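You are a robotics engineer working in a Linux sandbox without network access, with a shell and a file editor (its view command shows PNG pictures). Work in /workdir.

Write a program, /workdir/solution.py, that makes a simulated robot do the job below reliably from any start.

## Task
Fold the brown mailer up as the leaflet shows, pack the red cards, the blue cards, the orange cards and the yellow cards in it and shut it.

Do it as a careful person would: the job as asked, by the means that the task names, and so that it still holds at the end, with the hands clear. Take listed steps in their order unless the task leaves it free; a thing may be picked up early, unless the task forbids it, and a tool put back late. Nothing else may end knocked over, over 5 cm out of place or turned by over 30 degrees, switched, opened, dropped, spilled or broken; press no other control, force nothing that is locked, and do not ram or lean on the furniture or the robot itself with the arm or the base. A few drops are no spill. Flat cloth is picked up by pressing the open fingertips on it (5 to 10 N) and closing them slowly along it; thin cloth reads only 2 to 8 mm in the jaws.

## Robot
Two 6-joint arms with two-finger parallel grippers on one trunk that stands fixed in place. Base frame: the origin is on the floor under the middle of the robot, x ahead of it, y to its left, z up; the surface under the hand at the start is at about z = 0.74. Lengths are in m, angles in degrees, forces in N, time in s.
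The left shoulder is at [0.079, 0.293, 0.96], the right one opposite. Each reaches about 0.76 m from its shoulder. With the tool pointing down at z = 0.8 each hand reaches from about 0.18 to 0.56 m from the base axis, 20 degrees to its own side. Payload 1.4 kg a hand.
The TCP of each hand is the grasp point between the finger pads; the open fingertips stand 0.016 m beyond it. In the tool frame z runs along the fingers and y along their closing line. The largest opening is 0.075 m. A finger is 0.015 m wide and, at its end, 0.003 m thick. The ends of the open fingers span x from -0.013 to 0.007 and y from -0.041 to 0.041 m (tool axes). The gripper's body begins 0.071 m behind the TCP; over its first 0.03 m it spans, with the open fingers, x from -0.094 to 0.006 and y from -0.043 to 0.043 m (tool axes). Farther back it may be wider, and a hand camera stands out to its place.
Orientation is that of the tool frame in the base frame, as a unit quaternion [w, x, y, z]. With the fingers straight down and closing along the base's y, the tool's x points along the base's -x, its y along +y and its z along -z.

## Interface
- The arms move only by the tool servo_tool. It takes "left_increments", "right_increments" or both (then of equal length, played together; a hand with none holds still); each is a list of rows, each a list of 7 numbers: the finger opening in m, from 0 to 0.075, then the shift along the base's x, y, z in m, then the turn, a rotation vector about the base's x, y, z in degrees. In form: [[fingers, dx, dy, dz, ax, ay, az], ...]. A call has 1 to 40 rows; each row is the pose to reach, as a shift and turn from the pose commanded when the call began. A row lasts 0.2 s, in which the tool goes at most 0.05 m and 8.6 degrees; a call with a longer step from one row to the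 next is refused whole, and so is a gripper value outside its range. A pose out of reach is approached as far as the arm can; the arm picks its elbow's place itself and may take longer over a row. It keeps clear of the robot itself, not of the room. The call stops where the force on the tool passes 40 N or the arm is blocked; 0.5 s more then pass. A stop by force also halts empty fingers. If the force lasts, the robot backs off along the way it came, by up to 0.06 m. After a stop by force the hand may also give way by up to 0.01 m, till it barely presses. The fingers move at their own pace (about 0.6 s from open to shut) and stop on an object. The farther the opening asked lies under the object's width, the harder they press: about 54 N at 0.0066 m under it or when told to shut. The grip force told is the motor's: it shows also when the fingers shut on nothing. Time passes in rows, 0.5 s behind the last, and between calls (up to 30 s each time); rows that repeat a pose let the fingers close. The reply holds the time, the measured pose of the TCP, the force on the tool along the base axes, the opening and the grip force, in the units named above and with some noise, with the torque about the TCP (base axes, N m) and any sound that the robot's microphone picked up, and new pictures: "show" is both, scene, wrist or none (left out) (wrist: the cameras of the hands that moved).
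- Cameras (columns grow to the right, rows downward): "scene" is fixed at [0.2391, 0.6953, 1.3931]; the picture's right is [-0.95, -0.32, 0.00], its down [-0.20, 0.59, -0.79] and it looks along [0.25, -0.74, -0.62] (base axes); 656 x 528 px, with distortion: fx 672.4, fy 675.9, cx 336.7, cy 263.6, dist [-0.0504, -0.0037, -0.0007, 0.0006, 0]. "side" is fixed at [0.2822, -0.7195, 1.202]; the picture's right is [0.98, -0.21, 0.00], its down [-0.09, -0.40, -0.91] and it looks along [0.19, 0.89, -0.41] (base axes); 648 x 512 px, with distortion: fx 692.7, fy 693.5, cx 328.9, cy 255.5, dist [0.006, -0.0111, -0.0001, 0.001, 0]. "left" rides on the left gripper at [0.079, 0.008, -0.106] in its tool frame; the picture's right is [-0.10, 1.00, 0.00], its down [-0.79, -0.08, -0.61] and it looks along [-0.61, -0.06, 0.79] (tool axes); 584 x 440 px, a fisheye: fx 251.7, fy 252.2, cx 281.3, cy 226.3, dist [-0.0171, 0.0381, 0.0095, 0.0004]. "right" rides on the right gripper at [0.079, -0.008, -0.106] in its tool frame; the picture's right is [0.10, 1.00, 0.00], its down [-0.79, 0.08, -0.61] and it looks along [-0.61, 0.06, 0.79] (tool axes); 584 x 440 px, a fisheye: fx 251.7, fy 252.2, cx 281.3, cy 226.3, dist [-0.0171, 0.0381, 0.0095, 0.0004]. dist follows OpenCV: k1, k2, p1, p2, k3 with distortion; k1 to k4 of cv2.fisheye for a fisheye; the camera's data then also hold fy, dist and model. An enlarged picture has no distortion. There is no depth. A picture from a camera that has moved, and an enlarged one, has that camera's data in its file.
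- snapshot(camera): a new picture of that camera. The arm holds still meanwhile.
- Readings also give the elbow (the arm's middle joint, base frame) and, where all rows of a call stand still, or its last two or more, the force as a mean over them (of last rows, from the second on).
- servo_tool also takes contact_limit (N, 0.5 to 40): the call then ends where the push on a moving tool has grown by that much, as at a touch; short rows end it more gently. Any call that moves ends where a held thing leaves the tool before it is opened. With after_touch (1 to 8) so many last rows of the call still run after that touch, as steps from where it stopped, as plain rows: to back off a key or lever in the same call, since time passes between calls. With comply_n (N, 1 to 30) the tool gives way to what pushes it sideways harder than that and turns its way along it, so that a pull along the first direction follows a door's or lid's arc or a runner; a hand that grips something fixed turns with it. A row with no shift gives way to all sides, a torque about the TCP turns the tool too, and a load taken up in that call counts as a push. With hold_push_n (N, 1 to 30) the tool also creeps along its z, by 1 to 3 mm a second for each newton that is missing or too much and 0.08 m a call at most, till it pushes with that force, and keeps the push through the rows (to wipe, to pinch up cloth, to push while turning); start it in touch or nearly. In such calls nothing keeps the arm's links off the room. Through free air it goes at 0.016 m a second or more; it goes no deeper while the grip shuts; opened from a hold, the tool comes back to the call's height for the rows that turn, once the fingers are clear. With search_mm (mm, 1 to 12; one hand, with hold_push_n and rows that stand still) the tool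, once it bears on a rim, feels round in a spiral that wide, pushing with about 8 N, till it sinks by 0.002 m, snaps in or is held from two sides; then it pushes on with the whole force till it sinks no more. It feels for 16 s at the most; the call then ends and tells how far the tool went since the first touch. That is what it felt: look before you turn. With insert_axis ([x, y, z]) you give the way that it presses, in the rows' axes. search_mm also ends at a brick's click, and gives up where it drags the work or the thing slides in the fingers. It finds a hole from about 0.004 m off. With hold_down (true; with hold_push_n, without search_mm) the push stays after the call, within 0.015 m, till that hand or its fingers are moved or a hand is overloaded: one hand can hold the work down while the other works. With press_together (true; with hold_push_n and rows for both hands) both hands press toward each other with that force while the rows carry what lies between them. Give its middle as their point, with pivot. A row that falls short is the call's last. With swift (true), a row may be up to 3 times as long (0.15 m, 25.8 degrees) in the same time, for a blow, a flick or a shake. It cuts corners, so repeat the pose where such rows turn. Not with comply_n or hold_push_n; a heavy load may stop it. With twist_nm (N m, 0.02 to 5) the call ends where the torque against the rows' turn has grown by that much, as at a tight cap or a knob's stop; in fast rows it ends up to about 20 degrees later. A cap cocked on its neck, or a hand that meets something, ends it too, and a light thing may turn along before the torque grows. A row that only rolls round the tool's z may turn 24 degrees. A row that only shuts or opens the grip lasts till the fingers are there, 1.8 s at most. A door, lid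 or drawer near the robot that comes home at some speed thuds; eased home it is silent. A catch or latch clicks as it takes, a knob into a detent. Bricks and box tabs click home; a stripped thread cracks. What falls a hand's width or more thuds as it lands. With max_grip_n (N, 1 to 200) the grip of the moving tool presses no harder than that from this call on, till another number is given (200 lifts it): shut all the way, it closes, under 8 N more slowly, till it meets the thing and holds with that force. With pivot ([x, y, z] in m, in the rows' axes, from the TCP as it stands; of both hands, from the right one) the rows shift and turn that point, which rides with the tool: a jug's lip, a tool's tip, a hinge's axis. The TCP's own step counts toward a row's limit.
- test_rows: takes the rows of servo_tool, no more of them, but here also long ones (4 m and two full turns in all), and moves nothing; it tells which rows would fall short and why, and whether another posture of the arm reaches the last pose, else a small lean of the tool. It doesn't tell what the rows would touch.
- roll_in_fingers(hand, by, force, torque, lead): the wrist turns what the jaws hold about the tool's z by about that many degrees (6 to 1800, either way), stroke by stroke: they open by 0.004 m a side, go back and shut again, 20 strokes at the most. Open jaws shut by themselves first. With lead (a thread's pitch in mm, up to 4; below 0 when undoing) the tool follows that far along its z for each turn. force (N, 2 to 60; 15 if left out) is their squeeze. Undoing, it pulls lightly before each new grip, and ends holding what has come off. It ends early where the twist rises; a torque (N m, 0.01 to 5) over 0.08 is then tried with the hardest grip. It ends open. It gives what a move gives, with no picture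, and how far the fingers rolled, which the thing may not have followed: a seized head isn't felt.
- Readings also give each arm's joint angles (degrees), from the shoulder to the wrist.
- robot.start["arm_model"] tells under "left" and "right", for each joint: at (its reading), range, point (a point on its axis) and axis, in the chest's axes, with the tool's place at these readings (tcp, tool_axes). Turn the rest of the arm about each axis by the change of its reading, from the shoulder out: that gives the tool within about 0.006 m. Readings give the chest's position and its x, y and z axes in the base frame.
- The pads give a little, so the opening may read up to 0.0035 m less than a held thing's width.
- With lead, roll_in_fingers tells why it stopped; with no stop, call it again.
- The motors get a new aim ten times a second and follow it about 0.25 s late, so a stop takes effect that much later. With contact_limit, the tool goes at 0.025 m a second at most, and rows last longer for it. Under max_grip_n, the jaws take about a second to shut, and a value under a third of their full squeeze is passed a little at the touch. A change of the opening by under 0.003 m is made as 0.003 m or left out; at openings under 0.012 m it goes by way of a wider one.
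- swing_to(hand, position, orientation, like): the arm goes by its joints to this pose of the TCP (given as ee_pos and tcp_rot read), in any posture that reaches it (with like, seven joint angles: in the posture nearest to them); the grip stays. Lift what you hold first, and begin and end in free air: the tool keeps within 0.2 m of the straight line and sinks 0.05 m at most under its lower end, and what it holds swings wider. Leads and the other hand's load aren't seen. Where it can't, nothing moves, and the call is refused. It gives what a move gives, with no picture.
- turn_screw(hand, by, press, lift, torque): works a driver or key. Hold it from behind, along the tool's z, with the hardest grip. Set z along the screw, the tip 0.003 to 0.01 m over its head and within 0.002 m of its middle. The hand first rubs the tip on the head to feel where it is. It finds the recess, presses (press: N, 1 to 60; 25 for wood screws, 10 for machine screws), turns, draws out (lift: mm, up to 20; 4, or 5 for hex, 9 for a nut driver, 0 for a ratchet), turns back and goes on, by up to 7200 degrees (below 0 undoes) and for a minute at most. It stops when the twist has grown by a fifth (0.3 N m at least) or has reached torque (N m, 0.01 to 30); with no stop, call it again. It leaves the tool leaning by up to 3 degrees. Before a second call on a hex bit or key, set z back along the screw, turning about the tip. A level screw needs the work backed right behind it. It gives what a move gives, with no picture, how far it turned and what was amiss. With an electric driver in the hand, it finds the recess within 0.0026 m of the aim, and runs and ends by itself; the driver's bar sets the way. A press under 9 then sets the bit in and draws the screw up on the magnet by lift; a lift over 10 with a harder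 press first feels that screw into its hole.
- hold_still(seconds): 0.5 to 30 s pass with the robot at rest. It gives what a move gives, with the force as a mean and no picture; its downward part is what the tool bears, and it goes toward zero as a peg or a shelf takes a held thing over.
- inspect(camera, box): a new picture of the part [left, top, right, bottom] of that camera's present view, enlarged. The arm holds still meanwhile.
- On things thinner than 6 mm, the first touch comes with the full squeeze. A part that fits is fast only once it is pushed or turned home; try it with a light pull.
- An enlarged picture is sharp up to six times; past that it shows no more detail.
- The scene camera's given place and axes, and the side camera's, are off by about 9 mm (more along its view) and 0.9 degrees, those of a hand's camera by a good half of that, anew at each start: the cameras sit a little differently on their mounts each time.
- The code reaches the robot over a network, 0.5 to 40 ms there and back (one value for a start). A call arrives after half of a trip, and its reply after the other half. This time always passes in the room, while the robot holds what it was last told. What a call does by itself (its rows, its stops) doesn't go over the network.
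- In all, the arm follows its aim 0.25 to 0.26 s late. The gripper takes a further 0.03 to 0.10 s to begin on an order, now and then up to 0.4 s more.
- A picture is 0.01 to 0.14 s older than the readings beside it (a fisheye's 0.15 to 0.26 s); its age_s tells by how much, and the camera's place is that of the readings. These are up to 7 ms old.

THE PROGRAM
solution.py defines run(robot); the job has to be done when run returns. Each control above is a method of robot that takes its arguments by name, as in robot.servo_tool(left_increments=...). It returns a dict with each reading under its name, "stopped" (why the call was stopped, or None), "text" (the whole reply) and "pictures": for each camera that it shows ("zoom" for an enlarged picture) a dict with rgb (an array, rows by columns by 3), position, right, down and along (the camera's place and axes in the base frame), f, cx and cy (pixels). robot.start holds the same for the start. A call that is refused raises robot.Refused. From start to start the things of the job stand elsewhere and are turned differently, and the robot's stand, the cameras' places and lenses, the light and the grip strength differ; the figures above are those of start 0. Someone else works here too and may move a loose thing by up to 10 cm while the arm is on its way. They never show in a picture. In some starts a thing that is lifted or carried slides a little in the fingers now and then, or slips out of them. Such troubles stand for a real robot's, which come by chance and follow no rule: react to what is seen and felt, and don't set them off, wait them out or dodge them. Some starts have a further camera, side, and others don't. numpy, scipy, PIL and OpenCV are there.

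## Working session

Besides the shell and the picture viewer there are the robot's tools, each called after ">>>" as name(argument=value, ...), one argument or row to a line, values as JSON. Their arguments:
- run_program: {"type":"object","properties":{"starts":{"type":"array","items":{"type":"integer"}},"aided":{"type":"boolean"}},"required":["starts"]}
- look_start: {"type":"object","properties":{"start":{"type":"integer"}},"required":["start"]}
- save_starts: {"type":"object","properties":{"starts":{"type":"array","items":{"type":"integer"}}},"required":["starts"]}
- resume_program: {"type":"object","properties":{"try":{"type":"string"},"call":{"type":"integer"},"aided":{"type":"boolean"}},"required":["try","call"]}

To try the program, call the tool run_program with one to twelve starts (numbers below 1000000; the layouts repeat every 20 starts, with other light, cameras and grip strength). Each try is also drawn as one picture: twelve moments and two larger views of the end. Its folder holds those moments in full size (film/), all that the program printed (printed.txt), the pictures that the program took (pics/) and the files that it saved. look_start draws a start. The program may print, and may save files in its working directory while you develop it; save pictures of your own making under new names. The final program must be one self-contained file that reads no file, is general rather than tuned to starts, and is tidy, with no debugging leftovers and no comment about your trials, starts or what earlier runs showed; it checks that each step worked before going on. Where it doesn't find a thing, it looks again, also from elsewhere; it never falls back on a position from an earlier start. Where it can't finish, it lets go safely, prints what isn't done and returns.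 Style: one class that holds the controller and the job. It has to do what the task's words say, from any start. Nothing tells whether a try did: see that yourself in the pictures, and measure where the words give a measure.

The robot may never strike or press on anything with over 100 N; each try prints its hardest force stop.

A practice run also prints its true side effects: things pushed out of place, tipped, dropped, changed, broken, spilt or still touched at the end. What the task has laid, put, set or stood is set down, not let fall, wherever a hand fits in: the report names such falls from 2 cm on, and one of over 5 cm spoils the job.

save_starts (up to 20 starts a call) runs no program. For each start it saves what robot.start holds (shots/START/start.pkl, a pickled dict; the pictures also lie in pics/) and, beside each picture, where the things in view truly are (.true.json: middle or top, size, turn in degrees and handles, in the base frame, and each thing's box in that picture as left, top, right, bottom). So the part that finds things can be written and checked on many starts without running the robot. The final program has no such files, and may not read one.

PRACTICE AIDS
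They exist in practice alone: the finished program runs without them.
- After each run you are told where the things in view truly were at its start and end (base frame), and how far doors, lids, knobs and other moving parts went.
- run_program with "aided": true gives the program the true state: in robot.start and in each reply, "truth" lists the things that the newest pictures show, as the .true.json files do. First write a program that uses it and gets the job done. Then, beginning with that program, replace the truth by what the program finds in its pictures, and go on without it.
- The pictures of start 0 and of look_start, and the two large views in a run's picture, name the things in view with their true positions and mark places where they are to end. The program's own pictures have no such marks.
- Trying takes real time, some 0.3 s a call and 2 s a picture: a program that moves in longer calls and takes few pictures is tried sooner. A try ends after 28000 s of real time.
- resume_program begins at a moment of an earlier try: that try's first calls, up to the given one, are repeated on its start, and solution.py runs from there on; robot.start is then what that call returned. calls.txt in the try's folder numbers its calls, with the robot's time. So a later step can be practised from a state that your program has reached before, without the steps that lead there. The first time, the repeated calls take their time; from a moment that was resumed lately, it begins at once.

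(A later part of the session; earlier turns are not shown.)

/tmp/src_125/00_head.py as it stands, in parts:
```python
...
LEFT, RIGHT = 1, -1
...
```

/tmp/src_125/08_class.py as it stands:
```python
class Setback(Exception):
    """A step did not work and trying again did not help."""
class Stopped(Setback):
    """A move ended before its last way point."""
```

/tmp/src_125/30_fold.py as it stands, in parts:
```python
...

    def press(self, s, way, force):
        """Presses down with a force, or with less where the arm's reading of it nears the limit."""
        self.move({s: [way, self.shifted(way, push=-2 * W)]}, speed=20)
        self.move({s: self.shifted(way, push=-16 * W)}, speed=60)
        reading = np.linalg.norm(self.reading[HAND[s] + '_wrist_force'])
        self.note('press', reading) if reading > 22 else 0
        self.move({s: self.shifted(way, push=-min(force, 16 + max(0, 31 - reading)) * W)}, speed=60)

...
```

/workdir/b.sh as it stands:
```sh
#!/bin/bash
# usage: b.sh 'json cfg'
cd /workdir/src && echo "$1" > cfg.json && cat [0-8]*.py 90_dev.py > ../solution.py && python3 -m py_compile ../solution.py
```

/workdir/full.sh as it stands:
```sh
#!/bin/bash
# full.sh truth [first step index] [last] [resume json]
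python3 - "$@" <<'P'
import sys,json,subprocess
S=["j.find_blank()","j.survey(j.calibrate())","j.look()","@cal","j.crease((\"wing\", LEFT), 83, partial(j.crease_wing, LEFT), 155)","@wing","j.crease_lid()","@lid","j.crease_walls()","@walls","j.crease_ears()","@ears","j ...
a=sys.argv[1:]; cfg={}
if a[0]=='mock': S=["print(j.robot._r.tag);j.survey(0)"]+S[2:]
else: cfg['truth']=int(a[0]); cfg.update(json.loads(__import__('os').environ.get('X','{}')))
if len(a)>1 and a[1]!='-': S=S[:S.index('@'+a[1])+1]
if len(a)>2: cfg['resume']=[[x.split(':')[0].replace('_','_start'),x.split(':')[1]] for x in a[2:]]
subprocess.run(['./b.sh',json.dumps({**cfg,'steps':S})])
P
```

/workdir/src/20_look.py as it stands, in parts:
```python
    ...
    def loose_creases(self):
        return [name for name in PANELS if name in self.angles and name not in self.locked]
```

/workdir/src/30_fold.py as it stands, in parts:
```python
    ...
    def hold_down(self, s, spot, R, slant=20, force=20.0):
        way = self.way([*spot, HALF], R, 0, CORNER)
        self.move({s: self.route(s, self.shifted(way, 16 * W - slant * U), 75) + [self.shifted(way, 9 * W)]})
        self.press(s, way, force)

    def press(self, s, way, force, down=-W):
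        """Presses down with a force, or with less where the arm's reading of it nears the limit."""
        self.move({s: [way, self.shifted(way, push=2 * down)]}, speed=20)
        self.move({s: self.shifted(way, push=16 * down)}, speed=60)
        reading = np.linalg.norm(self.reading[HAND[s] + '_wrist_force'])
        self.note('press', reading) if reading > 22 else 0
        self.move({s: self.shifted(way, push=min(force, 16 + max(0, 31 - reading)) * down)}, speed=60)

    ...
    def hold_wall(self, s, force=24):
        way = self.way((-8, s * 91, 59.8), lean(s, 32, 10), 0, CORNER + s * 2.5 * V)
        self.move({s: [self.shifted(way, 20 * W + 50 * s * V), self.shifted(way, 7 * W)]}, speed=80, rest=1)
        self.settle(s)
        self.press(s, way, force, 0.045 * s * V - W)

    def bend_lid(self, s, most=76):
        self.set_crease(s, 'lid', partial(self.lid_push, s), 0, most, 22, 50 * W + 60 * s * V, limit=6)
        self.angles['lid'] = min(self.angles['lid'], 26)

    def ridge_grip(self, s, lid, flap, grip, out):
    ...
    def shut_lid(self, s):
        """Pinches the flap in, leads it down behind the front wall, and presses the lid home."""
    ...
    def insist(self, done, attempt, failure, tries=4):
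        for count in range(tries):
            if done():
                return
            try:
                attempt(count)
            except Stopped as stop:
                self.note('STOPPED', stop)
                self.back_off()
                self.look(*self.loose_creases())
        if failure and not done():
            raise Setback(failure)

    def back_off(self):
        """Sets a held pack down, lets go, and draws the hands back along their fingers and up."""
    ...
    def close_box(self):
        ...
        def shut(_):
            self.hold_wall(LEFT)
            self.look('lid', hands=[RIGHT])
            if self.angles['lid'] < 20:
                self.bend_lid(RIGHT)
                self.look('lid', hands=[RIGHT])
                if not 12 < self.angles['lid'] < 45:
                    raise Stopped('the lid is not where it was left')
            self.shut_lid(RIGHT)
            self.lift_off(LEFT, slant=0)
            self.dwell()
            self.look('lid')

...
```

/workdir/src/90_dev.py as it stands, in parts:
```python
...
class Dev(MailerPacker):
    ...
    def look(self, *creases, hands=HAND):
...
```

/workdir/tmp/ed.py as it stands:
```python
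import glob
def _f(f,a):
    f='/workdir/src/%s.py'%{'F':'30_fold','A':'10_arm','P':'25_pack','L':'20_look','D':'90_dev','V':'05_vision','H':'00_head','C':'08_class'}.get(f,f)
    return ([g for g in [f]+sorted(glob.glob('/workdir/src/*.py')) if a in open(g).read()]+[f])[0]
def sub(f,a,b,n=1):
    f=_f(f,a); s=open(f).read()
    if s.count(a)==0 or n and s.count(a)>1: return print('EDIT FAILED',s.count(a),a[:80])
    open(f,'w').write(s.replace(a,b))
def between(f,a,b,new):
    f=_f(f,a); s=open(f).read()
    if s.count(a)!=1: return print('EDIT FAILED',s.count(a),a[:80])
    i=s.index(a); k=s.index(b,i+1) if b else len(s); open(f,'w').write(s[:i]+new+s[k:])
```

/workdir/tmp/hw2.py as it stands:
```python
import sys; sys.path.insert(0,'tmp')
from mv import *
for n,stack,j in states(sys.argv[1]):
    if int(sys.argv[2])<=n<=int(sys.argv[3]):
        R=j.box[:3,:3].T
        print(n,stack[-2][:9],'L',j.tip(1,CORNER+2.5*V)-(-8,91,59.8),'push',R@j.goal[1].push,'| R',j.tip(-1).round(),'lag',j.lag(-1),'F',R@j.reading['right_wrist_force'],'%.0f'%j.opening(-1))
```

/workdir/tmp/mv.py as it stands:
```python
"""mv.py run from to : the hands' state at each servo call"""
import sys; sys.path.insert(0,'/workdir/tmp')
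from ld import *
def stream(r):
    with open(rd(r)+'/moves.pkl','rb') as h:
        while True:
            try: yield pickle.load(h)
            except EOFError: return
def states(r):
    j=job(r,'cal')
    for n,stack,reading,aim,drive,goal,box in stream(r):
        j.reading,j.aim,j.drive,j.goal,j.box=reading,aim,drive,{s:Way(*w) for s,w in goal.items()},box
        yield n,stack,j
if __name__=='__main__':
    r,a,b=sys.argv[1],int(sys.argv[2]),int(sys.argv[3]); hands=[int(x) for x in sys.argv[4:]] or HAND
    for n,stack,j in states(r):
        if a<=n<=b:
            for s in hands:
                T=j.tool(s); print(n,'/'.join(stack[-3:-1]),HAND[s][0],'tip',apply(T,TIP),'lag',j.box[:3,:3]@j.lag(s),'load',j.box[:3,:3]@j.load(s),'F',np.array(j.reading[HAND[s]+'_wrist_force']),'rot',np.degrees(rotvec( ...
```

```bash
cd /workdir && python3 - <<'E'
import sys; sys.path.insert(0,'tmp')
from ed import *
sub('F','''                self.look('lid', hands=[RIGHT])
                if not 12 < self.angles['lid'] < 45:
                    raise Stopped('the lid is not where it was left')
            self.shut_lid(RIGHT)
''','''            self.shut_lid(RIGHT)
''')
sub('F','''        self.angles['lid'] = min(self.angles['lid'], 26)
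''','''        expected = self.angles['lid'] = min(self.angles['lid'], 26)
        self.look('lid', hands=[s])
        if abs(self.angles['lid'] - expected) > 16:
            self.angles['lid'] = expected
            raise Stopped('the lid is not where it was left')
''')
E
grep -n "def shut(" -A12 src/30_fold.py; for r in 338 320 336 329 328; do grep "checkpoint packed" runs/126_start$r/log.txt; done; grep "checkpoint\|STOP\|SETB" runs/126_start332/log.txt runs/126_start334/log.txt | cut -c1-200; ./full.sh 0 - 126_338:packed 126_320:packed 126_336:packed 126_334:ears 126_332:lid 126_322:cal
```

```text
637:        def shut(_):
638-            self.hold_wall(LEFT)
639-            self.look('lid', hands=[RIGHT])
640-            if self.angles['lid'] < 20:
641-                self.bend_lid(RIGHT)
642-            self.shut_lid(RIGHT)
643-            self.lift_off(LEFT, slant=0)
644-            self.dwell()
645-            self.look('lid')
646-
647-        self.station = pose(turn(W, -22), self.far[:3, 3])
648-        self.insist(lambda: self.angles['lid'] > -10 and self.at_station(), swing_up, 'the lid does not stay up')
649-        self.insist(lambda: self.angles['lid'] > 86, shut, 'the lid does not stay shut', 5)
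== checkpoint packed call 696
== checkpoint packed call 677
== checkpoint packed call 708
== checkpoint packed call 731
== checkpoint packed call 690
runs/126_start332/log.txt:== checkpoint cal call 58
runs/126_start332/log.txt:== checkpoint wing call 125
runs/126_start332/log.txt:== checkpoint lid call 206
runs/126_start332/log.txt:STOPS 257 servo_tool ['stops so far: 1, the hardest at 40 N'] stopped in row 3 (left hand): the force on the tool passed its limit at 40 N (the readings are from after the st
runs/126_start332/log.txt:STOPPED stopped in row 3 (left hand): the force on the tool passed its limit at 40 N (the readings are from after the stop); the commanded pose is now the measured one
runs/126_start332/log.txt:STOPS 273 servo_tool ['stops so far: 2, the hardest at 40 N'] stopped in row 1 (left hand): the force on the tool passed its limit at 40 N (the readings are from after the st
runs/126_start332/log.txt:STOPPED stopped in row 1 (left hand): the force on the tool passed its limit at 40 N (the readings are from after the stop); the commanded pose is now the measured one
runs/126_start332/log.txt:SETBACK 282 j.crease_walls() a pose is out of reach
runs/126_start334/log.txt:== checkpoint cal call 58
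runs/126_start334/log.txt:== checkpoint wing call 145
runs/126_start334/log.txt:== checkpoint lid call 222
runs/126_start334/log.txt:STOPS 323 servo_tool ['stops so far: 1, the hardest at 40 N'] stopped in row 19 (right hand): the force on the tool passed its limit at 40 N (the readings are from after the 
runs/126_start334/log.txt:STOPPED stopped in row 19 (right hand): the force on the tool passed its limit at 40 N (the readings are from after the stop); the commanded pose is now the measured one
runs/126_start334/log.txt:== checkpoint walls call 342
runs/126_start334/log.txt:== checkpoint ears call 458
runs/126_start334/log.txt:STOPS 491 servo_tool ['stops so far: 2, the hardest at 40 N'] stopped in row 3 (left hand): the force on the tool passed its limit at 40 N (the readings are from after the st
runs/126_start334/log.txt:STOPPED stopped in row 3 (left hand): the force on the tool passed its limit at 40 N (the readings are from after the stop) (hand on the other arm); the commanded pose is now
runs/126_start334/log.txt:SETBACK 503 j.build_sides([RIGHT]) the mailer is not to be seen
```

```bash
cd /workdir && python3 - <<'E'
import sys; sys.path.insert(0,'tmp')
from ed import *
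sub('F','''                self.back_off()
                self.look(*self.loose_creases())
        if failure and not done():
            raise Setback(failure)
''','''                self.recover()
        if failure and not done():
            raise Setback(failure)

    def recover(self):
        for _ in range(3):
            self.back_off()
            with suppress(Stopped):
                self.look(*self.loose_creases())
                return
        raise Setback('the hands do not get clear')
''')
E
./full.sh 0 - 126_338:packed 126_320:packed 126_336:packed 126_334:ears 126_332:lid 126_322:cal
```

```text
(no output)
```

>>> resume_program(
  try="126_start338",
  call=696,
)

```text
start 338: the program ran to its end; ended at 1561 s after 78 calls; force stops 0; side effects: none; picture: runs/127_start338/film.png
truly, at the start (base frame, m): brown mailer middle [0.359, -0.143, 0.741], turned -91.0 degrees; red cards middle [0.512, 0.086, 0.749], turned 16.0 degrees; brown mailer inside top [0.363, -0.143, 0.743], turned -91.0 degrees; blue cards middle [0.488, -0.334, 0.749], turned -45.0 degrees; orange cards middle [0.655, 0.003, 0.749], turned 72.0 degrees; yellow cards middle [0.632, -0.323, 0.749], turned 176.0 degrees; brown mailer right front ear middle [0.266, -0.261, 0.741], turned to -0.0 degrees (shut 90.0, open 0.0); brown mailer right outer wall middle [0.358, -0.266, 0.741], turned to 0.0 degrees (shut 90.0, open 0.0); brown mailer right wall top middle [0.358, -0.298, 0.741], turned to 0.0 degrees (shut 90.0, open 0.0); brown mailer right inner wall middle [0.357, -0.33, 0.741], turned to 0.0 degrees (shut 90.0, open 0.0); brown mailer front wall middle [0.266, -0.142, 0.741], turned to 0.0 degrees (shut 90.0, open 0.0); brown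 mailer right back ear middle [0.45, -0.263, 0.741], turned to 0.0 degrees (shut 90.0, open 0.0); pink ticket roll middle [0.284, -0.46, 0.755], turned -90.0 degrees; brown mailer back wall middle [0.452, -0.144, 0.741], turned to -0.0 degrees (shut 90.0, open 0.0); pink ticket roll middle [0.356, -0.458, 0.755], turned -40.0 degrees; brown mailer left front ear middle [0.268, -0.024, 0.741], turned to -0.0 degrees (shut 90.0, open 0.0)
truly, at the end (base frame, m): brown mailer middle [0.412, -0.046, 0.741], turned -110.0 degrees; red cards middle [0.456, -0.02, 0.752], turned -20.0 degrees; brown mailer inside top [0.416, -0.048, 0.743], turned -110.0 degrees; blue cards middle [0.435, -0.085, 0.752], turned -20.0 degrees; orange cards middle [0.4, 0.0, 0.752], turned -21.0 degrees; yellow cards middle [0.378, -0.065, 0.752], turned 161.0 degrees; brown mailer right wall top middle [0.382, -0.131, 0.799], turned to 91.6 degrees (shut 90.0, open 0.0); brown mailer left wall top middle [0.443, 0.039, 0.799], turned to 91.2 degrees (shut 90.0, open 0.0); brown mailer left front ear middle [0.409, 0.051, 0.77], turned to 89.6 degrees (shut 90.0, open 0.0); brown mailer right back ear middle [0.415, -0.143, 0.769], turned to 89.6 degrees (shut 90.0, open 0.0); brown mailer right outer wall middle [0.38, -0.134, 0.771], turned to 89.5 degrees (shut 90.0, open 0.0); brown mailer right lid wing middle [0.385, -0.121, 0.776], turned to 96.6 degrees (shut 90.0, open 0.0); brown mailer right inner wall middle [0.383, -0.128, 0.771], turned to 87.7 degrees (shut 90.0, open 0.0); brown mailer left outer wall middle [0.444, 0.042, 0.771], turned to 89.5 degrees (shut 90.0, open 0.0); brown mailer left lid wing middle [0.44, 0.031, 0.776], turned to 90.2 degrees (shut 90.0, open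 0.0); brown mailer left inner wall middle [0.442, 0.035, 0.771], turned to 88.1 degrees (shut 90.0, open 0.0)
truly, parts that move: brown mailer right front ear turns from 90 (shut) to 0 (open) degrees: -0 at the start, -18.2 to 154.5 on the way, 89.6 at the end; brown mailer right outer wall turns from 90 (shut) to 0 (open) degrees: 0 at the start, -0.1 to 90 on the way, 89.5 at the end; brown mailer right wall top turns from 90 (shut) to 0 (open) degrees: 0 at the start, -0.5 to 92.8 on the way, 91.6 at the end; brown mailer right inner wall turns from 90 (shut) to 0 (open) degrees: 0 at the start, -0.1 to 109.8 on the way, 87.7 at the end; brown mailer front wall turns from 90 (shut) to 0 (open) degrees: 0 at the start, 0 to 142.8 on the way, 89.4 at the end; brown mailer right back ear turns from 90 (shut) to 0 (open) degrees: 0 at the start, -4.8 to 153.2 on the way, 89.6 at the end; brown mailer back wall turns from 90 (shut) to 0 (open) degrees: -0 at the start, -0.1 to 137 on the way, 90.8 at the end; brown mailer left front ear turns from 90 (shut) to 0 (open) degrees: -0 at the start, -18.2 to 151.8 on the way, 89.6 at the end
END call 774 t 1561
```

>>> resume_program(
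  try="126_start332",
  call=206,
)

```text
start 332: the program ran to its end; ended at 1579 s after 614 calls; force stops 1, the hardest at 61 N; side effects: none; picture: runs/128_start332/film.png
truly, at the start (base frame, m): brown mailer middle [0.414, 0.023, 0.741], turned -80.0 degrees; red cards middle [0.701, 0.286, 0.749], turned -153.0 degrees; brown mailer inside top [0.418, 0.024, 0.743], turned -80.0 degrees; blue cards middle [0.578, -0.15, 0.749], turned -139.0 degrees; orange cards middle [0.571, 0.296, 0.749], turned 47.0 degrees; yellow cards middle [0.674, -0.137, 0.749], turned 44.0 degrees; pink ticket roll middle [0.338, -0.333, 0.755], turned -65.0 degrees; pink ticket roll middle [0.41, -0.332, 0.755], turned -15.0 degrees; pink ticket roll middle [0.334, -0.26, 0.755], turned -90.0 degrees; pink ticket roll middle [0.406, -0.258, 0.755], turned -40.0 degrees; pink ticket roll middle [0.472, -0.288, 0.755], turned 10.0 degrees; brown mailer right inner wall middle [0.445, -0.161, 0.741], turned to 0.0 degrees (shut 90.0, open 0.0); brown mailer right front ear middle [0.343, -0.109, 0.741], turned to -0.0 degrees (shut 90.0, open 0.0); peg stand middle [0.597, -0.29, 0.767], turned -90.0 degrees; brown mailer right wall top middle [0.44, -0.129, 0.741], turned to 0.0 degrees (shut 90.0, open 0.0); brown mailer left inner wall middle [0.383, 0.207, 0.741], turned to 0.0 degrees (shut 90.0, open 0.0)
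truly, at the end (base frame, m): brown mailer middle [0.408, 0.083, 0.741], turned -106.0 degrees; red cards middle [0.447, 0.111, 0.752], turned 165.0 degrees; brown mailer inside top [0.412, 0.082, 0.743], turned -106.0 degrees; blue cards middle [0.432, 0.043, 0.752], turned -16.0 degrees; orange cards middle [0.389, 0.128, 0.752], turned -16.0 degrees; yellow cards middle [0.374, 0.057, 0.752], turned 165.0 degrees; brown mailer right wall top middle [0.383, -0.003, 0.8], turned to 90.0 degrees (shut 90.0, open 0.0); brown mailer left wall top middle [0.433, 0.17, 0.799], turned to 91.7 degrees (shut 90.0, open 0.0); brown mailer right outer wall middle [0.382, -0.007, 0.771], turned to 89.5 degrees (shut 90.0, open 0.0); brown mailer right back ear middle [0.417, -0.013, 0.769], turned to 89.6 degrees (shut 90.0, open 0.0); brown mailer left front ear middle [0.399, 0.18, 0.77], turned to 89.6 degrees (shut 90.0, open 0.0); brown mailer right lid wing middle [0.385, 0.006, 0.776], turned to 93.7 degrees (shut 90.0, open 0.0); brown mailer right inner wall middle [0.384, 0.0, 0.771], turned to 89.3 degrees (shut 90.0, open 0.0); brown mailer right front ear middle [0.349, 0.007, 0.77], turned to 89.6 degrees (shut 90.0, open 0.0); brown mailer left outer wall middle [0.434, 0.173, 0.771], turned to 89.5 degrees (shut 90.0, open 0.0); brown mailer left lid wing middle [0.431, 0.162, 0.776], turned to 89.9 degrees (shut 90.0, open 0.0)
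truly, parts that move: brown mailer right inner wall turns from 90 (shut) to 0 (open) degrees: 0 at the start, -0.1 to 110 on the way, 89.3 at the end; brown mailer right front ear turns from 90 (shut) to 0 (open) degrees: -0 at the start, -15 to 156.5 on the way, 89.6 at the end; brown mailer right wall top turns from 90 (shut) to 0 (open) degrees: 0 at the start, 0 to 93.8 on the way, 90 at the end; brown mailer left inner wall turns from 90 (shut) to 0 (open) degrees: 0 at the start, 0 to 109.5 on the way, 87.6 at the end; brown mailer left wall top turns from 90 (shut) to 0 (open) degrees: 0 at the start, -0.1 to 98 on the way, 91.7 at the end; brown mailer left outer wall turns from 90 (shut) to 0 (open) degrees: 0 at the start, -0.1 to 89.9 on the way, 89.5 at the end; brown mailer left front ear turns from 90 (shut) to 0 (open) degrees: -0 at the start, -15 to 155.5 on the way, 89.6 at the end; brown mailer left back ear turns from 90 (shut) to 0 (open) degrees: 0 at the start, -7.4 to 146.3 on the way, 89.6 at the end
END call 820 t 1579
```

>>> resume_program(
  try="126_start334",
  call=458,
)

```text
start 334: the program ran to its end; ended at 1352 s after 155 calls; force stops 1, the hardest at 40 N; side effects: none; picture: runs/129_start334/film.png
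truly, at the start (base frame, m): brown mailer middle [0.387, -0.012, 0.741], turned -91.0 degrees; red cards middle [0.493, 0.213, 0.749], turned 0.0 degrees; brown mailer inside top [0.391, -0.012, 0.743], turned -91.0 degrees; blue cards middle [0.595, -0.2, 0.749], turned 2.0 degrees; orange cards middle [0.585, 0.191, 0.749], turned 10.0 degrees; yellow cards middle [0.673, -0.243, 0.749], turned -17.0 degrees; brown mailer left inner wall middle [0.391, 0.175, 0.741], turned to 0.0 degrees (shut 90.0, open 0.0); pink ticket roll middle [0.288, -0.433, 0.755], turned -65.0 degrees; brown mailer left wall top middle [0.39, 0.143, 0.741], turned to 0.0 degrees (shut 90.0, open 0.0); brown mailer left outer wall middle [0.39, 0.111, 0.741], turned to 0.0 degrees (shut 90.0, open 0.0); brown mailer left front ear middle [0.298, 0.108, 0.741], turned to -0.0 degrees (shut 90.0, open 0.0); pink ticket roll middle [0.36, -0.432, 0.755], turned -15.0 degrees; pink ticket roll middle [0.284, -0.36, 0.755], turned -90.0 degrees; pink ticket roll middle [0.356, -0.358, 0.755], turned -40.0 degrees; brown mailer left back ear middle [0.481, 0.105, 0.741], turned to 0.0 degrees (shut 90.0, open 0.0); pink ticket roll middle [0.422, -0.388, 0.755], turned 10.0 degrees
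truly, at the end (base frame, m): brown mailer middle [0.403, 0.046, 0.741], turned -93.0 degrees; red cards middle [0.641, 0.24, 0.749], turned 90.0 degrees; brown mailer inside top [0.407, 0.046, 0.743], turned -93.0 degrees; blue cards middle [0.595, -0.2, 0.749], turned 2.0 degrees; orange cards middle [0.585, 0.191, 0.749], turned 10.0 degrees; yellow cards middle [0.673, -0.243, 0.749], turned -17.0 degrees; brown mailer right wall top middle [0.396, -0.083, 0.791], turned to 39.3 degrees (shut 90.0, open 0.0); brown mailer left front ear middle [0.369, 0.147, 0.771], turned to 71.5 degrees (shut 90.0, open 0.0); brown mailer right inner wall middle [0.397, -0.056, 0.803], turned to 70.8 degrees (shut 90.0, open 0.0); brown mailer left back ear middle [0.453, 0.134, 0.777], turned to 89.4 degrees (shut 90.0, open 0.0); brown mailer left inner wall middle [0.414, 0.232, 0.749], turned to 13.8 degrees (shut 90.0, open 0.0); brown mailer left wall top middle [0.412, 0.201, 0.742], turned to 0.4 degrees (shut 90.0, open 0.0); brown mailer left outer wall middle [0.41, 0.169, 0.742], turned to 0.2 degrees (shut 90.0, open 0.0); brown mailer right outer wall middle [0.397, -0.065, 0.764], turned to 51.6 degrees (shut 90.0, open 0.0); brown mailer right back ear middle [0.443, -0.046, 0.777], turned to 90.2 degrees (shut 90.0, open 0.0); brown mailer right front ear middle [0.36, -0.041, 0.772], turned to 90.4 degrees (shut 90.0, open 0.0)
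truly, parts that move: brown mailer left inner wall turns from 90 (shut) to 0 (open) degrees: 0 at the start, 0 to 37.9 on the way, 13.8 at the end; brown mailer left wall top turns from 90 (shut) to 0 (open) degrees: 0 at the start, 0 to 5.7 on the way, 0.4 at the end; brown mailer left outer wall turns from 90 (shut) to 0 (open) degrees: 0 at the start, -0.1 to 0.3 on the way, 0.2 at the end; brown mailer left front ear turns from 90 (shut) to 0 (open) degrees: -0 at the start, -16.9 to 149.9 on the way, 71.5 at the end; brown mailer left back ear turns from 90 (shut) to 0 (open) degrees: 0 at the start, -5 to 149.2 on the way, 89.4 at the end; brown mailer right inner wall turns from 90 (shut) to 0 (open) degrees: 0 at the start, 0 to 124.9 on the way, 70.8 at the end; brown mailer right wall top turns from 90 (shut) to 0 (open) degrees: 0 at the start, -1.1 to 69.9 on the way, 39.3 at the end; brown mailer right front ear turns from 90 (shut) to 0 (open) degrees: -0 at the start, -16.9 to 156.6 on the way, 90.4 at the end
SETBACK 613 j.build_sides([RIGHT]) a side wall does not latch
END call 613 t 1352
```

>>> resume_program(
  try="126_start322",
  call=58,
)

```text
start 322: the program ran to its end; ended at 1581 s after 761 calls; force stops 0; side effects: none; picture: runs/130_start322/film.png
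truly, at the start (base frame, m): brown mailer middle [0.369, -0.036, 0.741], turned -103.0 degrees; red cards middle [0.499, 0.14, 0.749], turned 0.0 degrees; brown mailer inside top [0.373, -0.036, 0.743], turned -103.0 degrees; blue cards middle [0.459, -0.262, 0.749], turned 19.0 degrees; orange cards middle [0.571, 0.119, 0.749], turned -159.0 degrees; yellow cards middle [0.593, -0.269, 0.749], turned 106.0 degrees; pink ticket roll middle [0.288, -0.483, 0.755], turned -65.0 degrees; pink ticket roll middle [0.284, -0.41, 0.755], turned -90.0 degrees; pink ticket roll middle [0.36, -0.482, 0.755], turned -15.0 degrees; pink ticket roll middle [0.356, -0.408, 0.755], turned -40.0 degrees; pink ticket roll middle [0.422, -0.438, 0.755], turned 10.0 degrees; brown mailer right inner wall middle [0.329, -0.218, 0.741], turned to 0.0 degrees (shut 90.0, open 0.0); peg stand middle [0.547, -0.44, 0.767], turned -90.0 degrees; brown mailer right wall top middle [0.335, -0.187, 0.741], turned to 0.0 degrees (shut 90.0, open 0.0); brown mailer left inner wall middle [0.41, 0.147, 0.741], turned to 0.0 degrees (shut 90.0, open 0.0); brown mailer left front ear middle [0.306, 0.1, 0.741], turned to -0.0 degrees (shut 90.0, open 0.0)
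truly, at the end (base frame, m): brown mailer middle [0.404, -0.045, 0.741], turned -111.0 degrees; red cards middle [0.45, -0.02, 0.752], turned -22.0 degrees; brown mailer inside top [0.407, -0.046, 0.743], turned -111.0 degrees; blue cards middle [0.426, -0.084, 0.752], turned -22.0 degrees; orange cards middle [0.392, 0.0, 0.752], turned 158.0 degrees; yellow cards middle [0.371, -0.065, 0.752], turned 159.0 degrees; brown mailer right wall top middle [0.371, -0.129, 0.799], turned to 93.5 degrees (shut 90.0, open 0.0); brown mailer left wall top middle [0.437, 0.039, 0.799], turned to 93.8 degrees (shut 90.0, open 0.0); brown mailer left front ear middle [0.403, 0.052, 0.77], turned to 89.6 degrees (shut 90.0, open 0.0); brown mailer right back ear middle [0.404, -0.142, 0.769], turned to 89.6 degrees (shut 90.0, open 0.0); brown mailer right outer wall middle [0.37, -0.132, 0.771], turned to 89.5 degrees (shut 90.0, open 0.0); brown mailer right lid wing middle [0.375, -0.119, 0.776], turned to 97.5 degrees (shut 90.0, open 0.0); brown mailer right inner wall middle [0.372, -0.125, 0.771], turned to 85.8 degrees (shut 90.0, open 0.0); brown mailer left outer wall middle [0.438, 0.042, 0.771], turned to 89.5 degrees (shut 90.0, open 0.0); brown mailer left lid wing middle [0.434, 0.031, 0.776], turned to 89.9 degrees (shut 90.0, open 0.0); brown mailer left inner wall middle [0.435, 0.036, 0.771], turned to 85.5 degrees (shut 90.0, open 0.0)
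truly, parts that move: brown mailer right inner wall turns from 90 (shut) to 0 (open) degrees: 0 at the start, 0 to 109.8 on the way, 85.8 at the end; brown mailer right wall top turns from 90 (shut) to 0 (open) degrees: 0 at the start, 0 to 95 on the way, 93.5 at the end; brown mailer left inner wall turns from 90 (shut) to 0 (open) degrees: 0 at the start, -0.1 to 99.5 on the way, 85.5 at the end; brown mailer left front ear turns from 90 (shut) to 0 (open) degrees: -0 at the start, -18.6 to 150.4 on the way, 89.6 at the end; brown mailer left wall top turns from 90 (shut) to 0 (open) degrees: 0 at the start, 0 to 98.1 on the way, 93.8 at the end; brown mailer left outer wall turns from 90 (shut) to 0 (open) degrees: 0 at the start, -0.1 to 90.4 on the way, 89.5 at the end; brown mailer left back ear turns from 90 (shut) to 0 (open) degrees: 0 at the start, -4.5 to 148.3 on the way, 89.6 at the end; brown mailer back wall turns from 90 (shut) to 0 (open) degrees: -0 at the start, -0 to 136.8 on the way, 90.9 at the end
END call 819 t 1581
```

```bash
cd /workdir; grep -n "STOP\|FORCE\|NOTE\|pinch\|ease" runs/128_start332/log.txt | cut -c1-330 | head -20; echo; cut -c1-220 runs/129_start334/log.txt | head -120
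```

```text
4:pinch 60.2 54.6 30.2
6:pinch 59.7 53.6 31.0
14:pinch 64.6 56.8 36.1
19:pinch 62.6 57.1 32.5
40:NOTE 490 ['stopped in row 6 (left hand): the held thing left the tool; the commanded pose is now the measured one']
43:NOTE 494 ['heard: click, click']
54:NOTE 526 ['heard: click, click']
132:NOTE 779 ['stopped in row 1 (left hand): the force on the tool passed its limit at 61 N (the readings are from after the stop); the commanded pose is now the measured one']
133:STOPS 779 servo_tool ['stops so far: 1, the hardest at 61 N'] stopped in row 1 (left hand): the force on the tool passed its limit at 61 N (the readings are from after the stop); the commanded pose is now the measured one
134:STOPPED stopped in row 1 (left hand): the force on the tool passed its limit at 61 N (the readings are from after the stop); the commanded pose is now the measured one

STOPS 459 servo_tool ['stops so far: 1, the hardest at 40 N'] None
ear grip 2.2
#469 look 0.54 [397.6  10.4] 1.5 front 86 {front}
  B oR 10/0.5(-1,-2) 21/0.9(-0,-2) 32/1.6(-1,-2) 46/1.3(1,-2) 58/1.5(1,-2) 68/1.5(0,-2) 75/1.7(0,-3) 81/1.6(-0,-3)
[  24.6 -101.5   79.8] [ 0.3  1.6 -0.5] [19.4 88.9 21.4] 2.2 []
[ 29.6 -76.1  53.9] [  0.9   0.6 -13. ] [19.5 88.9 21.3] 2.2 []
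[ 29.4 -76.1  53.9] [  0.9   0.7 -13. ] [-17.1 -61.7  76.1] 43.2 []
[ 31.7 -75.8  56.5] [ 0.4  0.2 -4.9] [-15.  -62.   41.3] 29.5 []
[ 31.8 -75.5  56. ] [ 0.3 -0.1 -4.7] [-14.1 -61.5  32.9] 30.6 []
[ 32.1 -74.9  55. ] [ 0.  -0.6 -4.2] [-14.4 -62.7  22.1] 31.0 []
[ 32.5 -74.8  54.7] [-0.1 -0.8 -4.1] [-20.  -60.   -1.6] 32.0 []
[ 30.1 -75.   55.4] [ 0.4 -0.5 -3.4] [-16.8 -85.3   6.7] 8.3 []
[ 29.3 -74.8  50.1] [  0.6  -0.4 -16. ] [-16.8 -85.5   6.6] 8.3 []
[ 28.1 -75.   47.5] [  0.7  -0.4 -19.8] [-16.5 -84.3   6.2] 9.4 []
[ 25.8 -75.   44.8] [  1.   -0.2 -24.7] [-16.6 -82.4   6.3] 12.2 []
[ 25.1 -74.4  43.3] [  1.   -0.6 -28.5] [-16.9 -81.9   6.3] 12.2 []
[ 29.6 -74.3  53.4] [ 0.2 -1.  -2.7] [-17.  -84.9   6.4] 8.6 []
[ 28.6 -74.8  48.4] [  0.5  -0.7 -15.6] [-16.9 -85.    6.3] 8.6 []
[ 28.2 -75.   47. ] [  0.7  -0.4 -19.6] [-16.5 -82.7   6.8] 12.6 []
[ 25.5 -75.   44.3] [  1.   -0.3 -24.6] [-16.6 -82.7   6.8] 12.6 []
[ 24.9 -74.8  43.2] [  1.   -0.4 -28.6] [-16.6 -82.8   6.8] 12.2 []
#504 look 0.54 [377.6  12.7] 3.4 front 85 back 74 oR 53 tR 22 iR 91 feR 77 beR 77 lid -74 {front back oR tR iR feR beR lid}
#517 look 0.52 [398.7   8. ] 1.3  {}
ear grip 2.2
#528 look 0.52 [399.6  10.1] 2.5 front 85 {front}
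  B oR 54/0.5(-1,0) 64/1.0(-1,-1) 70/1.4(-1,-1) 76/1.2(-1,0) 81/1.5(-2,1) 85/1.6(-1,2)
[  28.6 -100.7   44.1] [0.2 1.6 0.3] [19.8 88.2 22. ] 2.2 []
[ 28.7 -89.9  33.2] [  1.3   4.9 -10.5] [20.6 89.5 22. ] 2.2 []
STOPPED a side wall did not come up
opening 2.2
#543 look 0.56 [389.5  38. ] 0.7 front 86 back 69 lid -73 flap 68 beL 93 feL 73 iL 15 wL 88 beR 75 feR 79 oR 54 tR 6 iR 96 wR 95 {front back lid flap beL feL iL wL beR feR oR tR iR wR}
#551 look 0.51 [394.6  17.7] 0.6  {}
ear grip 2.2
#563 look 0.43 [397.3  17.5] 2.6 front 85 {front}
  B oR 58/1.1(-1,-0) 68/1.0(-1,-0) 72/1.3(-1,1) 77/1.5(-1,1) 82/1.3(-2,1)
[  27.9 -103.1   43.9] [0.3 1.3 0.4] [18.1 89.2 22.4] 2.2 []
[ 28.1 -90.1  33.6] [  1.6   5.3 -10.8] [18.5 89.9 22.1] 2.2 []
STOPPED a side wall did not come up
opening 2.2
#577 look 0.55 [386.   44.6] 0.3 front 85 back 68 lid -73 flap 67 beL 94 feL 73 iL 15 wL 92 beR 59 feR 80 oR 53 tR 13 iR 95 wR 95 {front back lid flap beL feL iL wL beR feR oR tR iR wR}
#585 look 0.49 [394.8  18. ] 0.2  {}
ear grip 2.2
#596 look 0.42 [395.8  19.5] 1.1 front 85 {front}
  B oR 59/0.7(-0,-0) 67/0.9(-0,-0) 73/0.9(-0,0) 77/1.1(0,0) 81/1.2(-0,1) 85/1.0(-0,3)
[  29.7 -101.2   43.2] [-0.2  1.   0.6] [17.2 88.6 21.6] 2.2 []
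[ 31.2 -90.7  33.6] [  0.9   5.1 -10.6] [17.6 89.6 21.5] 2.2 []
STOPPED a side wall did not come up
opening 2.2
#613 look 0.50 [385.5  46.4] -3.0 front 86 back 74 lid -75 flap 67 beL 93 feL 73 iL 14 wL 92 beR 86 feR 91 oR 53 tR 16 iR 96 wR 96 {front back lid flap beL feL iL wL beR feR oR tR iR wR}
SETBACK 613 j.build_sides([RIGHT]) a side wall does not latch
END call 613 t 1352
```

```bash
cd /workdir && sed -n 122,150p runs/128_start332/log.txt | cut -c1-200; cp runs/126_start332/ck_cal.pkl runs/128_start332/ 2>/dev/null; python3 tmp/hw2.py 128_332 752 782 2>&1 | tail -50
```

```text
inside ('red', [33.0, 37.0], 1) ('blue', [35.0, -33.0], 1) ('orange', [-28.0, 36.0], 1) ('yellow', [-26.0, -34.0], 1)
== checkpoint packed call 717
  B lid -61/0.1(-1,3) -52/0.5(-4,2) -42/0.8(-6,1) -33/1.1(-9,1) -21/1.1(-12,-0) -10/1.0(-12,-1) 2/0.9(-7,-2) 13/0.5(-3,-1) 19/0.4(-2,-2) 23/0.4(-0,0) 25/1.3(-1,-1)
#741 look 0.47 [397.7  74.1] -21.9 lid 4 {lid}
settle 2.2 1.1
#749 look 0.35 [397.7  76.3] -22.1 lid 4 {lid}
  B lid 11/0.3(-1,0) 22/0.3(-1,-0) 32/0.6(-0,1) 42/1.0(-1,1) 52/1.0(0,2) 59/1.7(0,1) 65/1.8(-0,-2) 71/1.9(-0,-2) 78/1.6(-1,-3)
#765 look 0.39 [399.5  75.7] -22.1 lid 32 {lid}
[-3.8 -2.6 -0.8] [ 3.8  1.2 -2.2]
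[-0.1 -3.2 -1.7] [ 4.5  0.9 -2.5]
NOTE 779 ['stopped in row 1 (left hand): the force on the tool passed its limit at 61 N (the readings are from after the stop); the commanded pose is now the measured one']
STOPS 779 servo_tool ['stops so far: 1, the hardest at 61 N'] stopped in row 1 (left hand): the force on the tool passed its limit at 61 N (the readings are from after the stop); the commanded pose is
STOPPED stopped in row 1 (left hand): the force on the tool passed its limit at 61 N (the readings are from after the stop); the commanded pose is now the measured one
opening 0.0
settle 4.8 1.9
#786 look 0.60 [405.5  64.2] -19.4 lid 80 flap 108 wL 100 wR 114 {lid flap wL wR}
#793 look 0.55 [404.6  66.1] -19.0 lid 80 {lid}
[-0.1 -0.1  0.2] [-0.5 -0.1  0.7]
[-0.4  1.   3.3] [-0.2  0.5 -0.3]
[-1.6 -4.3 -3. ] [-0.1  0.5 -0.4]
[ -3.2 -11.7 -12.9] [-0.8 -0.  -1.5]
[ -0.6 -11.6  -4. ] [ 0.1  2.3 -6.1]
[ -1.1 -12.1  -5.4] [  0.3   2.2 -10. ]
[ -2.7 -13.4  -7.3] [  0.7   2.3 -14.9]
#820 look 0.58 [406.8  64.6] -19.3 lid 89 {lid}
== checkpoint end call 820
END call 820 t 1579
752 bend L [-1.9  4.6 -5.3] push [ -0.    1.1 -24. ] | R [ 35. -35. 157.] lag [-1.1  0.   0.3] F [-0.3 -0.4 -0.1] 0
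753 bend L [-2.2  4.6 -5.2] push [ -0.    1.1 -24. ] | R [ 16. -29. 149.] lag [-3.  -0.8 -1.4] F [ 2.6  3.  -1.6] 0
754 bend L [-2.1  4.6 -5.1] push [ -0.    1.1 -24. ] | R [  1. -29. 139.] lag [-3.6 -1.  -2.2] F [ 0.3 -1.9  0.4] 0
755 bend L [-2.1  4.6 -5.1] push [ -0.    1.1 -24. ] | R [-13. -28. 127.] lag [-1.1 -1.5 -1.7] F [-0.6 -1.2 -0.2] 0
756 bend L [-2.2  4.6 -5.2] push [ -0.    1.1 -24. ] | R [-20. -29. 118.] lag [-1.4 -0.9 -2.5] F [3.3 2.4 0.4] 0
757 bend L [-2.   4.5 -5.1] push [ -0.    1.1 -24. ] | R [-26. -32. 107.] lag [0.3 2.1 1.5] F [ 0.7 -0.5  1.1] 0
758 bend L [-2.1  4.6 -5.1] push [ -0.    1.1 -24. ] | R [-31. -32.  97.] lag [0.3 2.5 2. ] F [ 0.3 -0.1 -0.2] 0
759 bend L [-2.1  4.6 -5.1] push [ -0.    1.1 -24. ] | R [-34. -33.  85.] lag [-0.2  2.6  2.8] F [-0.6 -0.9  2.4] 0
760 set_creas L [-2.1  4.6 -5.1] push [ -0.    1.1 -24. ] | R [-34. -32.  86.] lag [-0.4  2.   1.7] F [-0.5 -2.5  1.2] 0
761 bend_lid L [-2.1  4.6 -5.1] push [ -0.    1.1 -24. ] | R [-34. -32.  86.] lag [-0.4  2.   1.7] F [ 0.1 -0.7  1.4] 0
762 set_creas L [-2.   4.5 -5.2] push [ -0.    1.1 -24. ] | R [ 35. -95. 208.] lag [ 0.6 -0.2 -0.8] F [2.4 3.8 0.5] 0
763 park L [-2.1  4.6 -5.2] push [ -0.    1.1 -24. ] | R [  47. -166.  149.] lag [-0.7 -0.2 -0.4] F [1.7 3.  1.6] 75
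766 shut_lid L [-3.8  4.7 -5.4] push [ -0.    1.1 -24. ] | R [-19.   8. 191.] lag [-0.9 -2.8 -3.7] F [-0.4 -2.7 -1.1] 50
767 shut_lid L [-3.8  4.7 -5.4] push [ -0.    1.1 -24. ] | R [-20.   7. 161.] lag [-0.3 -1.4  1.1] F [1.3 2.3 0.2] 50
768 lead_lid L [-3.3  5.1 -5.4] push [  0.    1.1 -24. ] | R [-32.   8. 141.] lag [ 2.1 -2.9 -7.6] F [ 0.9  1.5 -0.4] 47
769 lead_lid L [-5.1  5.8 -7.1] push [ -0.3   1.1 -24. ] | R [-30.   4. 134.] lag [ 0.5  1.1 -0.4] F [0.7 5.5 2.2] 47
770 lead_lid L [-3.8  6.1 -6.2] push [ -0.4   1.1 -24. ] | R [-35.   2. 116.] lag [5.7 3.3 4.6] F [0.5 2.7 0.8] 44
771 lead_lid L [-4.7  5.5 -6.8] push [ -1.    1.1 -24. ] | R [-32.   4. 119.] lag [2.1 1.6 1.4] F [-1.7  0.1 -0.3] 44
772 lead_lid L [-5.5  5.1 -6.9] push [ -1.2   1.1 -24. ] | R [-34.   3. 110.] lag [4.3 2.  1.4] F [-1.7  1.6  1.7] 44
773 lead_lid L [-5.8  6.2 -7. ] push [ -1.7   1.1 -24. ] | R [-32.   3. 109.] lag [2.2 2.5 1.9] F [-1.9  1.7  2.3] 44
774 lead_lid L [-6.   4.8 -7.3] push [ -2.    1.1 -24. ] | R [-31.   3. 103.] lag [3.8 2.6 0.8] F [-1.7 -0.   3.3] 42
775 lead_lid L [-6.3  4.7 -7.3] push [ -2.6   1.1 -24. ] | R [-33.   2.  93.] lag [1.7 3.2 1.6] F [-3.2  0.1  2.1] 42
776 lead_lid L [-6.3  4.9 -7.2] push [ -3.    1.1 -24. ] | R [-33.   2.  86.] lag [0.1 3.2 1.7] F [-3.2 -0.2  2.3] 42
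777 lead_lid L [-6.4  5.  -7.1] push [ -3.1   1.1 -24. ] | R [-34.   2.  84.] lag [-3.1  3.4 -2.1] F [-2.9 -0.9  3.8] 42
778 lead_lid L [-6.3  4.9 -7.1] push [ -3.2   1.1 -24. ] | R [-36.   2.  75.] lag [-3.9  3.7  2.3] F [-4.8 -4.6  2.7] 42
779 lead_lid L [-48.9  17.4 -60.8] push [ -2.9   1.1 -24. ] | R [-34.   2.  75.] lag [-6.2  2.9  2.1] F [-0.7  0.4 -0.8] 42
780 back_off L [-48.4  13.5 -55.3] push [0. 0. 0.] | R [-35.   3.  75.] lag [ 0.4 -0.3 -0.6] F [-0.7  1.2  0. ] 71
781 back_off L [-48.7  36.1  57. ] push [0. 0. 0.] | R [-40. -16. 118.] lag [-1.4  2.6  1.8] F [ 0.  -0.6 -1.4] 71
782 park L [-72.6  58.1  84.1] push [0. 0. 0.] | R [  46. -169.  148.] lag [-0.   2.8  0.4] F [1.2 0.  0.3] 74
```

```bash
cd /workdir && python3 - <<'E'
import sys; sys.path.insert(0,'tmp')
from ed import *
sub('F','''    def press(self, s, way, force, down=-W):''','''    def press(self, s, way, force):''')
sub('F','''push=2 * down)]}''','''push=-2 * W)]}''')
sub('F','''push=16 * down)}''','''push=-16 * W)}''')
sub('F','''push=min(force, 16 + max(0, 31 - reading)) * down)}''','''push=-min(force, 16 + max(0, 31 - reading)) * W)}''')
sub('F','''        self.press(s, way, force, 0.045 * s * V - W)
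''','''        self.press(s, way, force)
''')
E
ls -dt /tmp/src_* ; grep -h "141 - over" /tmp/src_*/30_fold.py | sort | uniq -c; grep -l "141 - over" runs/*/solution.py 2>/dev/null | head -3; grep -l "did not come up" runs/*/log.txt runs/*/printed.txt 2>/dev/null | head -20; echo; for f in $(grep -lE "B o[LR] [4-7][0-9]/" runs/*/log.txt); do echo $f; grep -E -A3 "B o[LR] [4-7][0-9]/" $f | cut -c1-110 | head -4; done | tail -60
```

```text
/tmp/src_125
/tmp/src_124
/tmp/src_122
/tmp/src_121
/tmp/src_113
/tmp/src_108
/tmp/src_pre
/tmp/src_101
/tmp/src_100
/tmp/src_098
/tmp/src_097
     11                 way = self.against({outer: angle}, outer, (30, s * (141 - over / 4)), R, min(42, 3 * max(0, over - 6)), (-s,))
runs/096_start22/solution.py
runs/096_start29/solution.py
runs/096_start30/solution.py
runs/100_start97/log.txt
runs/129_start334/log.txt

runs/129_start334/log.txt
  B oR 54/0.5(-1,0) 64/1.0(-1,-1) 70/1.4(-1,-1) 76/1.2(-1,0) 81/1.5(-2,1) 85/1.6(-1,2)
[  28.6 -100.7   44.1] [0.2 1.6 0.3] [19.8 88.2 22. ] 2.2 []
[ 28.7 -89.9  33.2] [  1.3   4.9 -10.5] [20.6 89.5 22. ] 2.2 []
STOPPED a side wall did not come up
```

```bash
cd /workdir && grep -E -B6 -A14 "did not come up" runs/100_start97/log.txt | cut -c1-170 | head -50; ls -d runs/09[0-6]* | tr '\n' ' '; echo; for d in runs/09[0-5]*; do grep -h "curl < 70" -A5 $d/solution.py 2>/dev/null | grep "against({outer: angle}" ; done | sort | uniq -c; grep -lE "B o[LR] [4-7][0-9]" runs/*/printed.txt runs/*/log.txt
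```

```text
#621 look 0.26 at [409.  77.] 1 err [6.1 3. ] 0.1 back 86(+6) front 85(-7) feR -8(+103) feL -8(+22) {front}
  B oR 12/2.0(1,-8) 37/0.3(2,4) 47/0.6(-0,1) 61/0.3(1,-1) 69/0.4(1,-0) 74/0.0(-1,2) 79/0.0(-1,1) 83/0.2(-2,3)
[  28.3 -102.9   42.8] [0.3 0.2 0.3] [15.1 88.4 25.7] 2.2 []
   #635 risen: feR -8 beR 98 oR -0 tR 142 iR 40 [-6. -3.] 0 tilt 0
[ 30.4 -88.3  40.2] [  0.1   4.  -12.1] [16.2 88.8 26.8] 2.2 []
   #638 over: feR -8 beR 101 oR -0 tR 143 iR 39 [-5. -2.] 0 tilt 0
STOPPED a side wall did not come up
opening 2.2
#646 look 0.41 at [406.  68.] 2 err [3.  0.3] 0.6 wL 91 flap 68 wR 94 back 76 lid -78 beL 82(+4) beR 96(+7) front 78 feR -8(+113) feL -8(+20) iL 10(+1) iR 40(+33) oR 2(+3
#656 look 0.40 at [399.  76.] 1 err [2.7 0.6] 0.6 beR 91(+7) feR -8(+111) feL -8(+19) iR 38(+35) tR 142(-73) {}
settle 2.0 0.8
ear grip 2.2
#666 t1192 front: back 86 beL 86 beR 95 front 95 off [-1.1  0.7] -0.1 tilt 0
#672 look 0.33 at [403.  79.] 1 err [5.3 2.4] -0.0 front 85(-7) feR -8(+111) feL -8(+18) {front}
  B oR 7/1.4(0,-10) 9/2.8(0,-9) 41/0.5(1,5) 54/0.5(-0,-0) 67/0.0(-1,-0) 72/0.0(-2,2) 76/0.0(-1,2) 80/0.2(-1,2) 85/0.0(-1,2)
[  29.  -101.1   43.8] [ 0.1 -0.1  0.5] [16.4 92.1 24.4] 2.2 []
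   #686 risen: feR -8 beR 98 oR -0 tR 143 iR 38 [-5. -2.] 0 tilt 0
[ 30.8 -88.1  40.4] [  0.    4.1 -12.1] [16.9 92.  24.7] 2.2 []
   #689 over: feR -8 beR 101 oR -0 tR 144 iR 37 [-5. -2.] 0 tilt 0
STOPPED a side wall did not come up
opening 2.2
#697 look 0.50 at [398.  77.] 1 err [0.  0.7] 0.2 wL 91 flap 68 wR 94 back 72 lid -73 beL 86(+4) beR 100(+2) front 81 feR -8(+119) feL -8(+21) iL 10(+0) iR 39(+34) oR 2(+
ear grip 2.2
#707 t1273 front: back 92 beL 89 beR 93 front 93 iR 32 off [1.8 1.2] 0.6 tilt 0
#713 look 0.48 at [398.  80.] 2 err [-1.2  1.9] -0.0 front 85(-0) feR -8(+120) feL -8(+21) iR 32(+41) {front}
  B oR 9/2.0(-0,-10) 9/3.9(0,-10) 13/5.4(2,-9) 22/6.4(4,-8) 50/5.4(6,-8) 81/3.3(4,-12) 82/7.4(4,-13)
[  34.2 -103.2   58.4] [ 1.   7.3 -4. ] [18.8 94.  21.5] 2.2 []
   #724 risen: beR 93 oR 75 tR 82 iR 29 [2. 2.] 1 tilt 0
[ 33.8 -83.4  55.9] [  0.2   4.  -14.7] [18.8 94.4 21.8] 2.2 []
   #727 over: back 92 beR 93 oR 76 tR 84 iR 27 [1. 4.] -0 tilt 0
[ 33.6 -81.7  55.8] [ -0.    3.  -14.3] [-14.6 -62.7  76.7] 42.2 []
   #730 above: front 64 back 92 feR -10 beR 92 oR 77 tR 84 iR 27 [1. 5.] -0 tilt 0
[ 33.2 -75.8  50.3] [-0.7 -1.2 -2.8] [-17.2 -66.8  11.9] 27.6 []
   #736 down: front 57 back 91 feR -4 beR 90 oR 89 tR 93 iR 69 [5. 0.] -4 tilt 2
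runs/090_start1 runs/091_start2 runs/092_start2 runs/093_start2 runs/094_start0 runs/094_start1 runs/094_start3 runs/094_start4 runs/094_start5 runs/094_start6 runs/094_start7 runs/094_start8 runs/095_start3 runs/096_start22 runs/096_start29 runs/096_start30 runs/096_start31 runs/096_start32 runs/096_start33 runs/096_start34 runs/096_start35 runs/096_start36 runs/096_start37 
runs/129_start334/log.txt
```

```bash
cd /workdir && ls runs/129_start334/ runs/129_start334/pics | head -80; cat tmp/pc.py
```

```text
runs/129_start334/:
calls.txt
film
film.png
log.txt
log_469_look.pkl
log_504_look.pkl
log_517_look.pkl
log_528_look.pkl
log_543_look.pkl
log_551_look.pkl
log_563_look.pkl
log_577_look.pkl
log_585_look.pkl
log_596_look.pkl
log_613_look.pkl
moves.pkl
pics
printed.txt
solution.py

runs/129_start334/pics:
505_scene.json
505_scene.png
515_right.json
515_right.png
516_scene.json
516_scene.png
550_left.json
550_left.png
551_right.json
551_right.png
552_scene.json
552_scene.png
563_left.json
563_left.png
564_right.json
564_right.png
565_scene.json
565_scene.png
575_right.json
575_right.png
576_scene.json
576_scene.png
589_left.json
589_left.png
590_right.json
590_right.png
591_scene.json
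591_scene.png
597_left.json
597_left.png
598_right.json
598_right.png
599_scene.json
599_scene.png
610_right.json
610_right.png
611_scene.json
611_scene.png
623_left.json
623_left.png
624_right.json
624_right.png
625_scene.json
625_scene.png
631_left.json
631_left.png
632_right.json
632_right.png
633_scene.json
633_scene.png
643_right.json
643_right.png
644_scene.json
644_scene.png
659_left.json
659_left.png
660_right.json
660_right.png
"""pc.py cols scale run call call ... : montage of the program's own pictures by call number"""
import sys,glob; sys.path.insert(0,'/workdir/tmp'); from mont import mont
def files(r):
    d=glob.glob('/workdir/runs/%s'%r.replace('_','_start'))[0]
    calls=[int(l.split()[0]) for l in open(d+'/calls.txt') if l.split()[-1] in('snapshot','inspect')]
    P=sorted((f for f in glob.glob(d+'/pics/*.png') if not f.split('/')[-1].startswith('000_')),key=lambda f:int(f.split('/')[-1].split('_')[0]))
    return dict(zip(calls[::-1],P[::-1]))
if __name__=='__main__':
    F=files(sys.argv[3]); C=[int(c) for c in sys.argv[4:]]
    mont([F[c] for c in C],int(sys.argv[1]),'/workdir/tmp/m1.png',float(sys.argv[2]),['%d %s'%(c,F[c].split('_')[-1][:-4]) for c in C])
```

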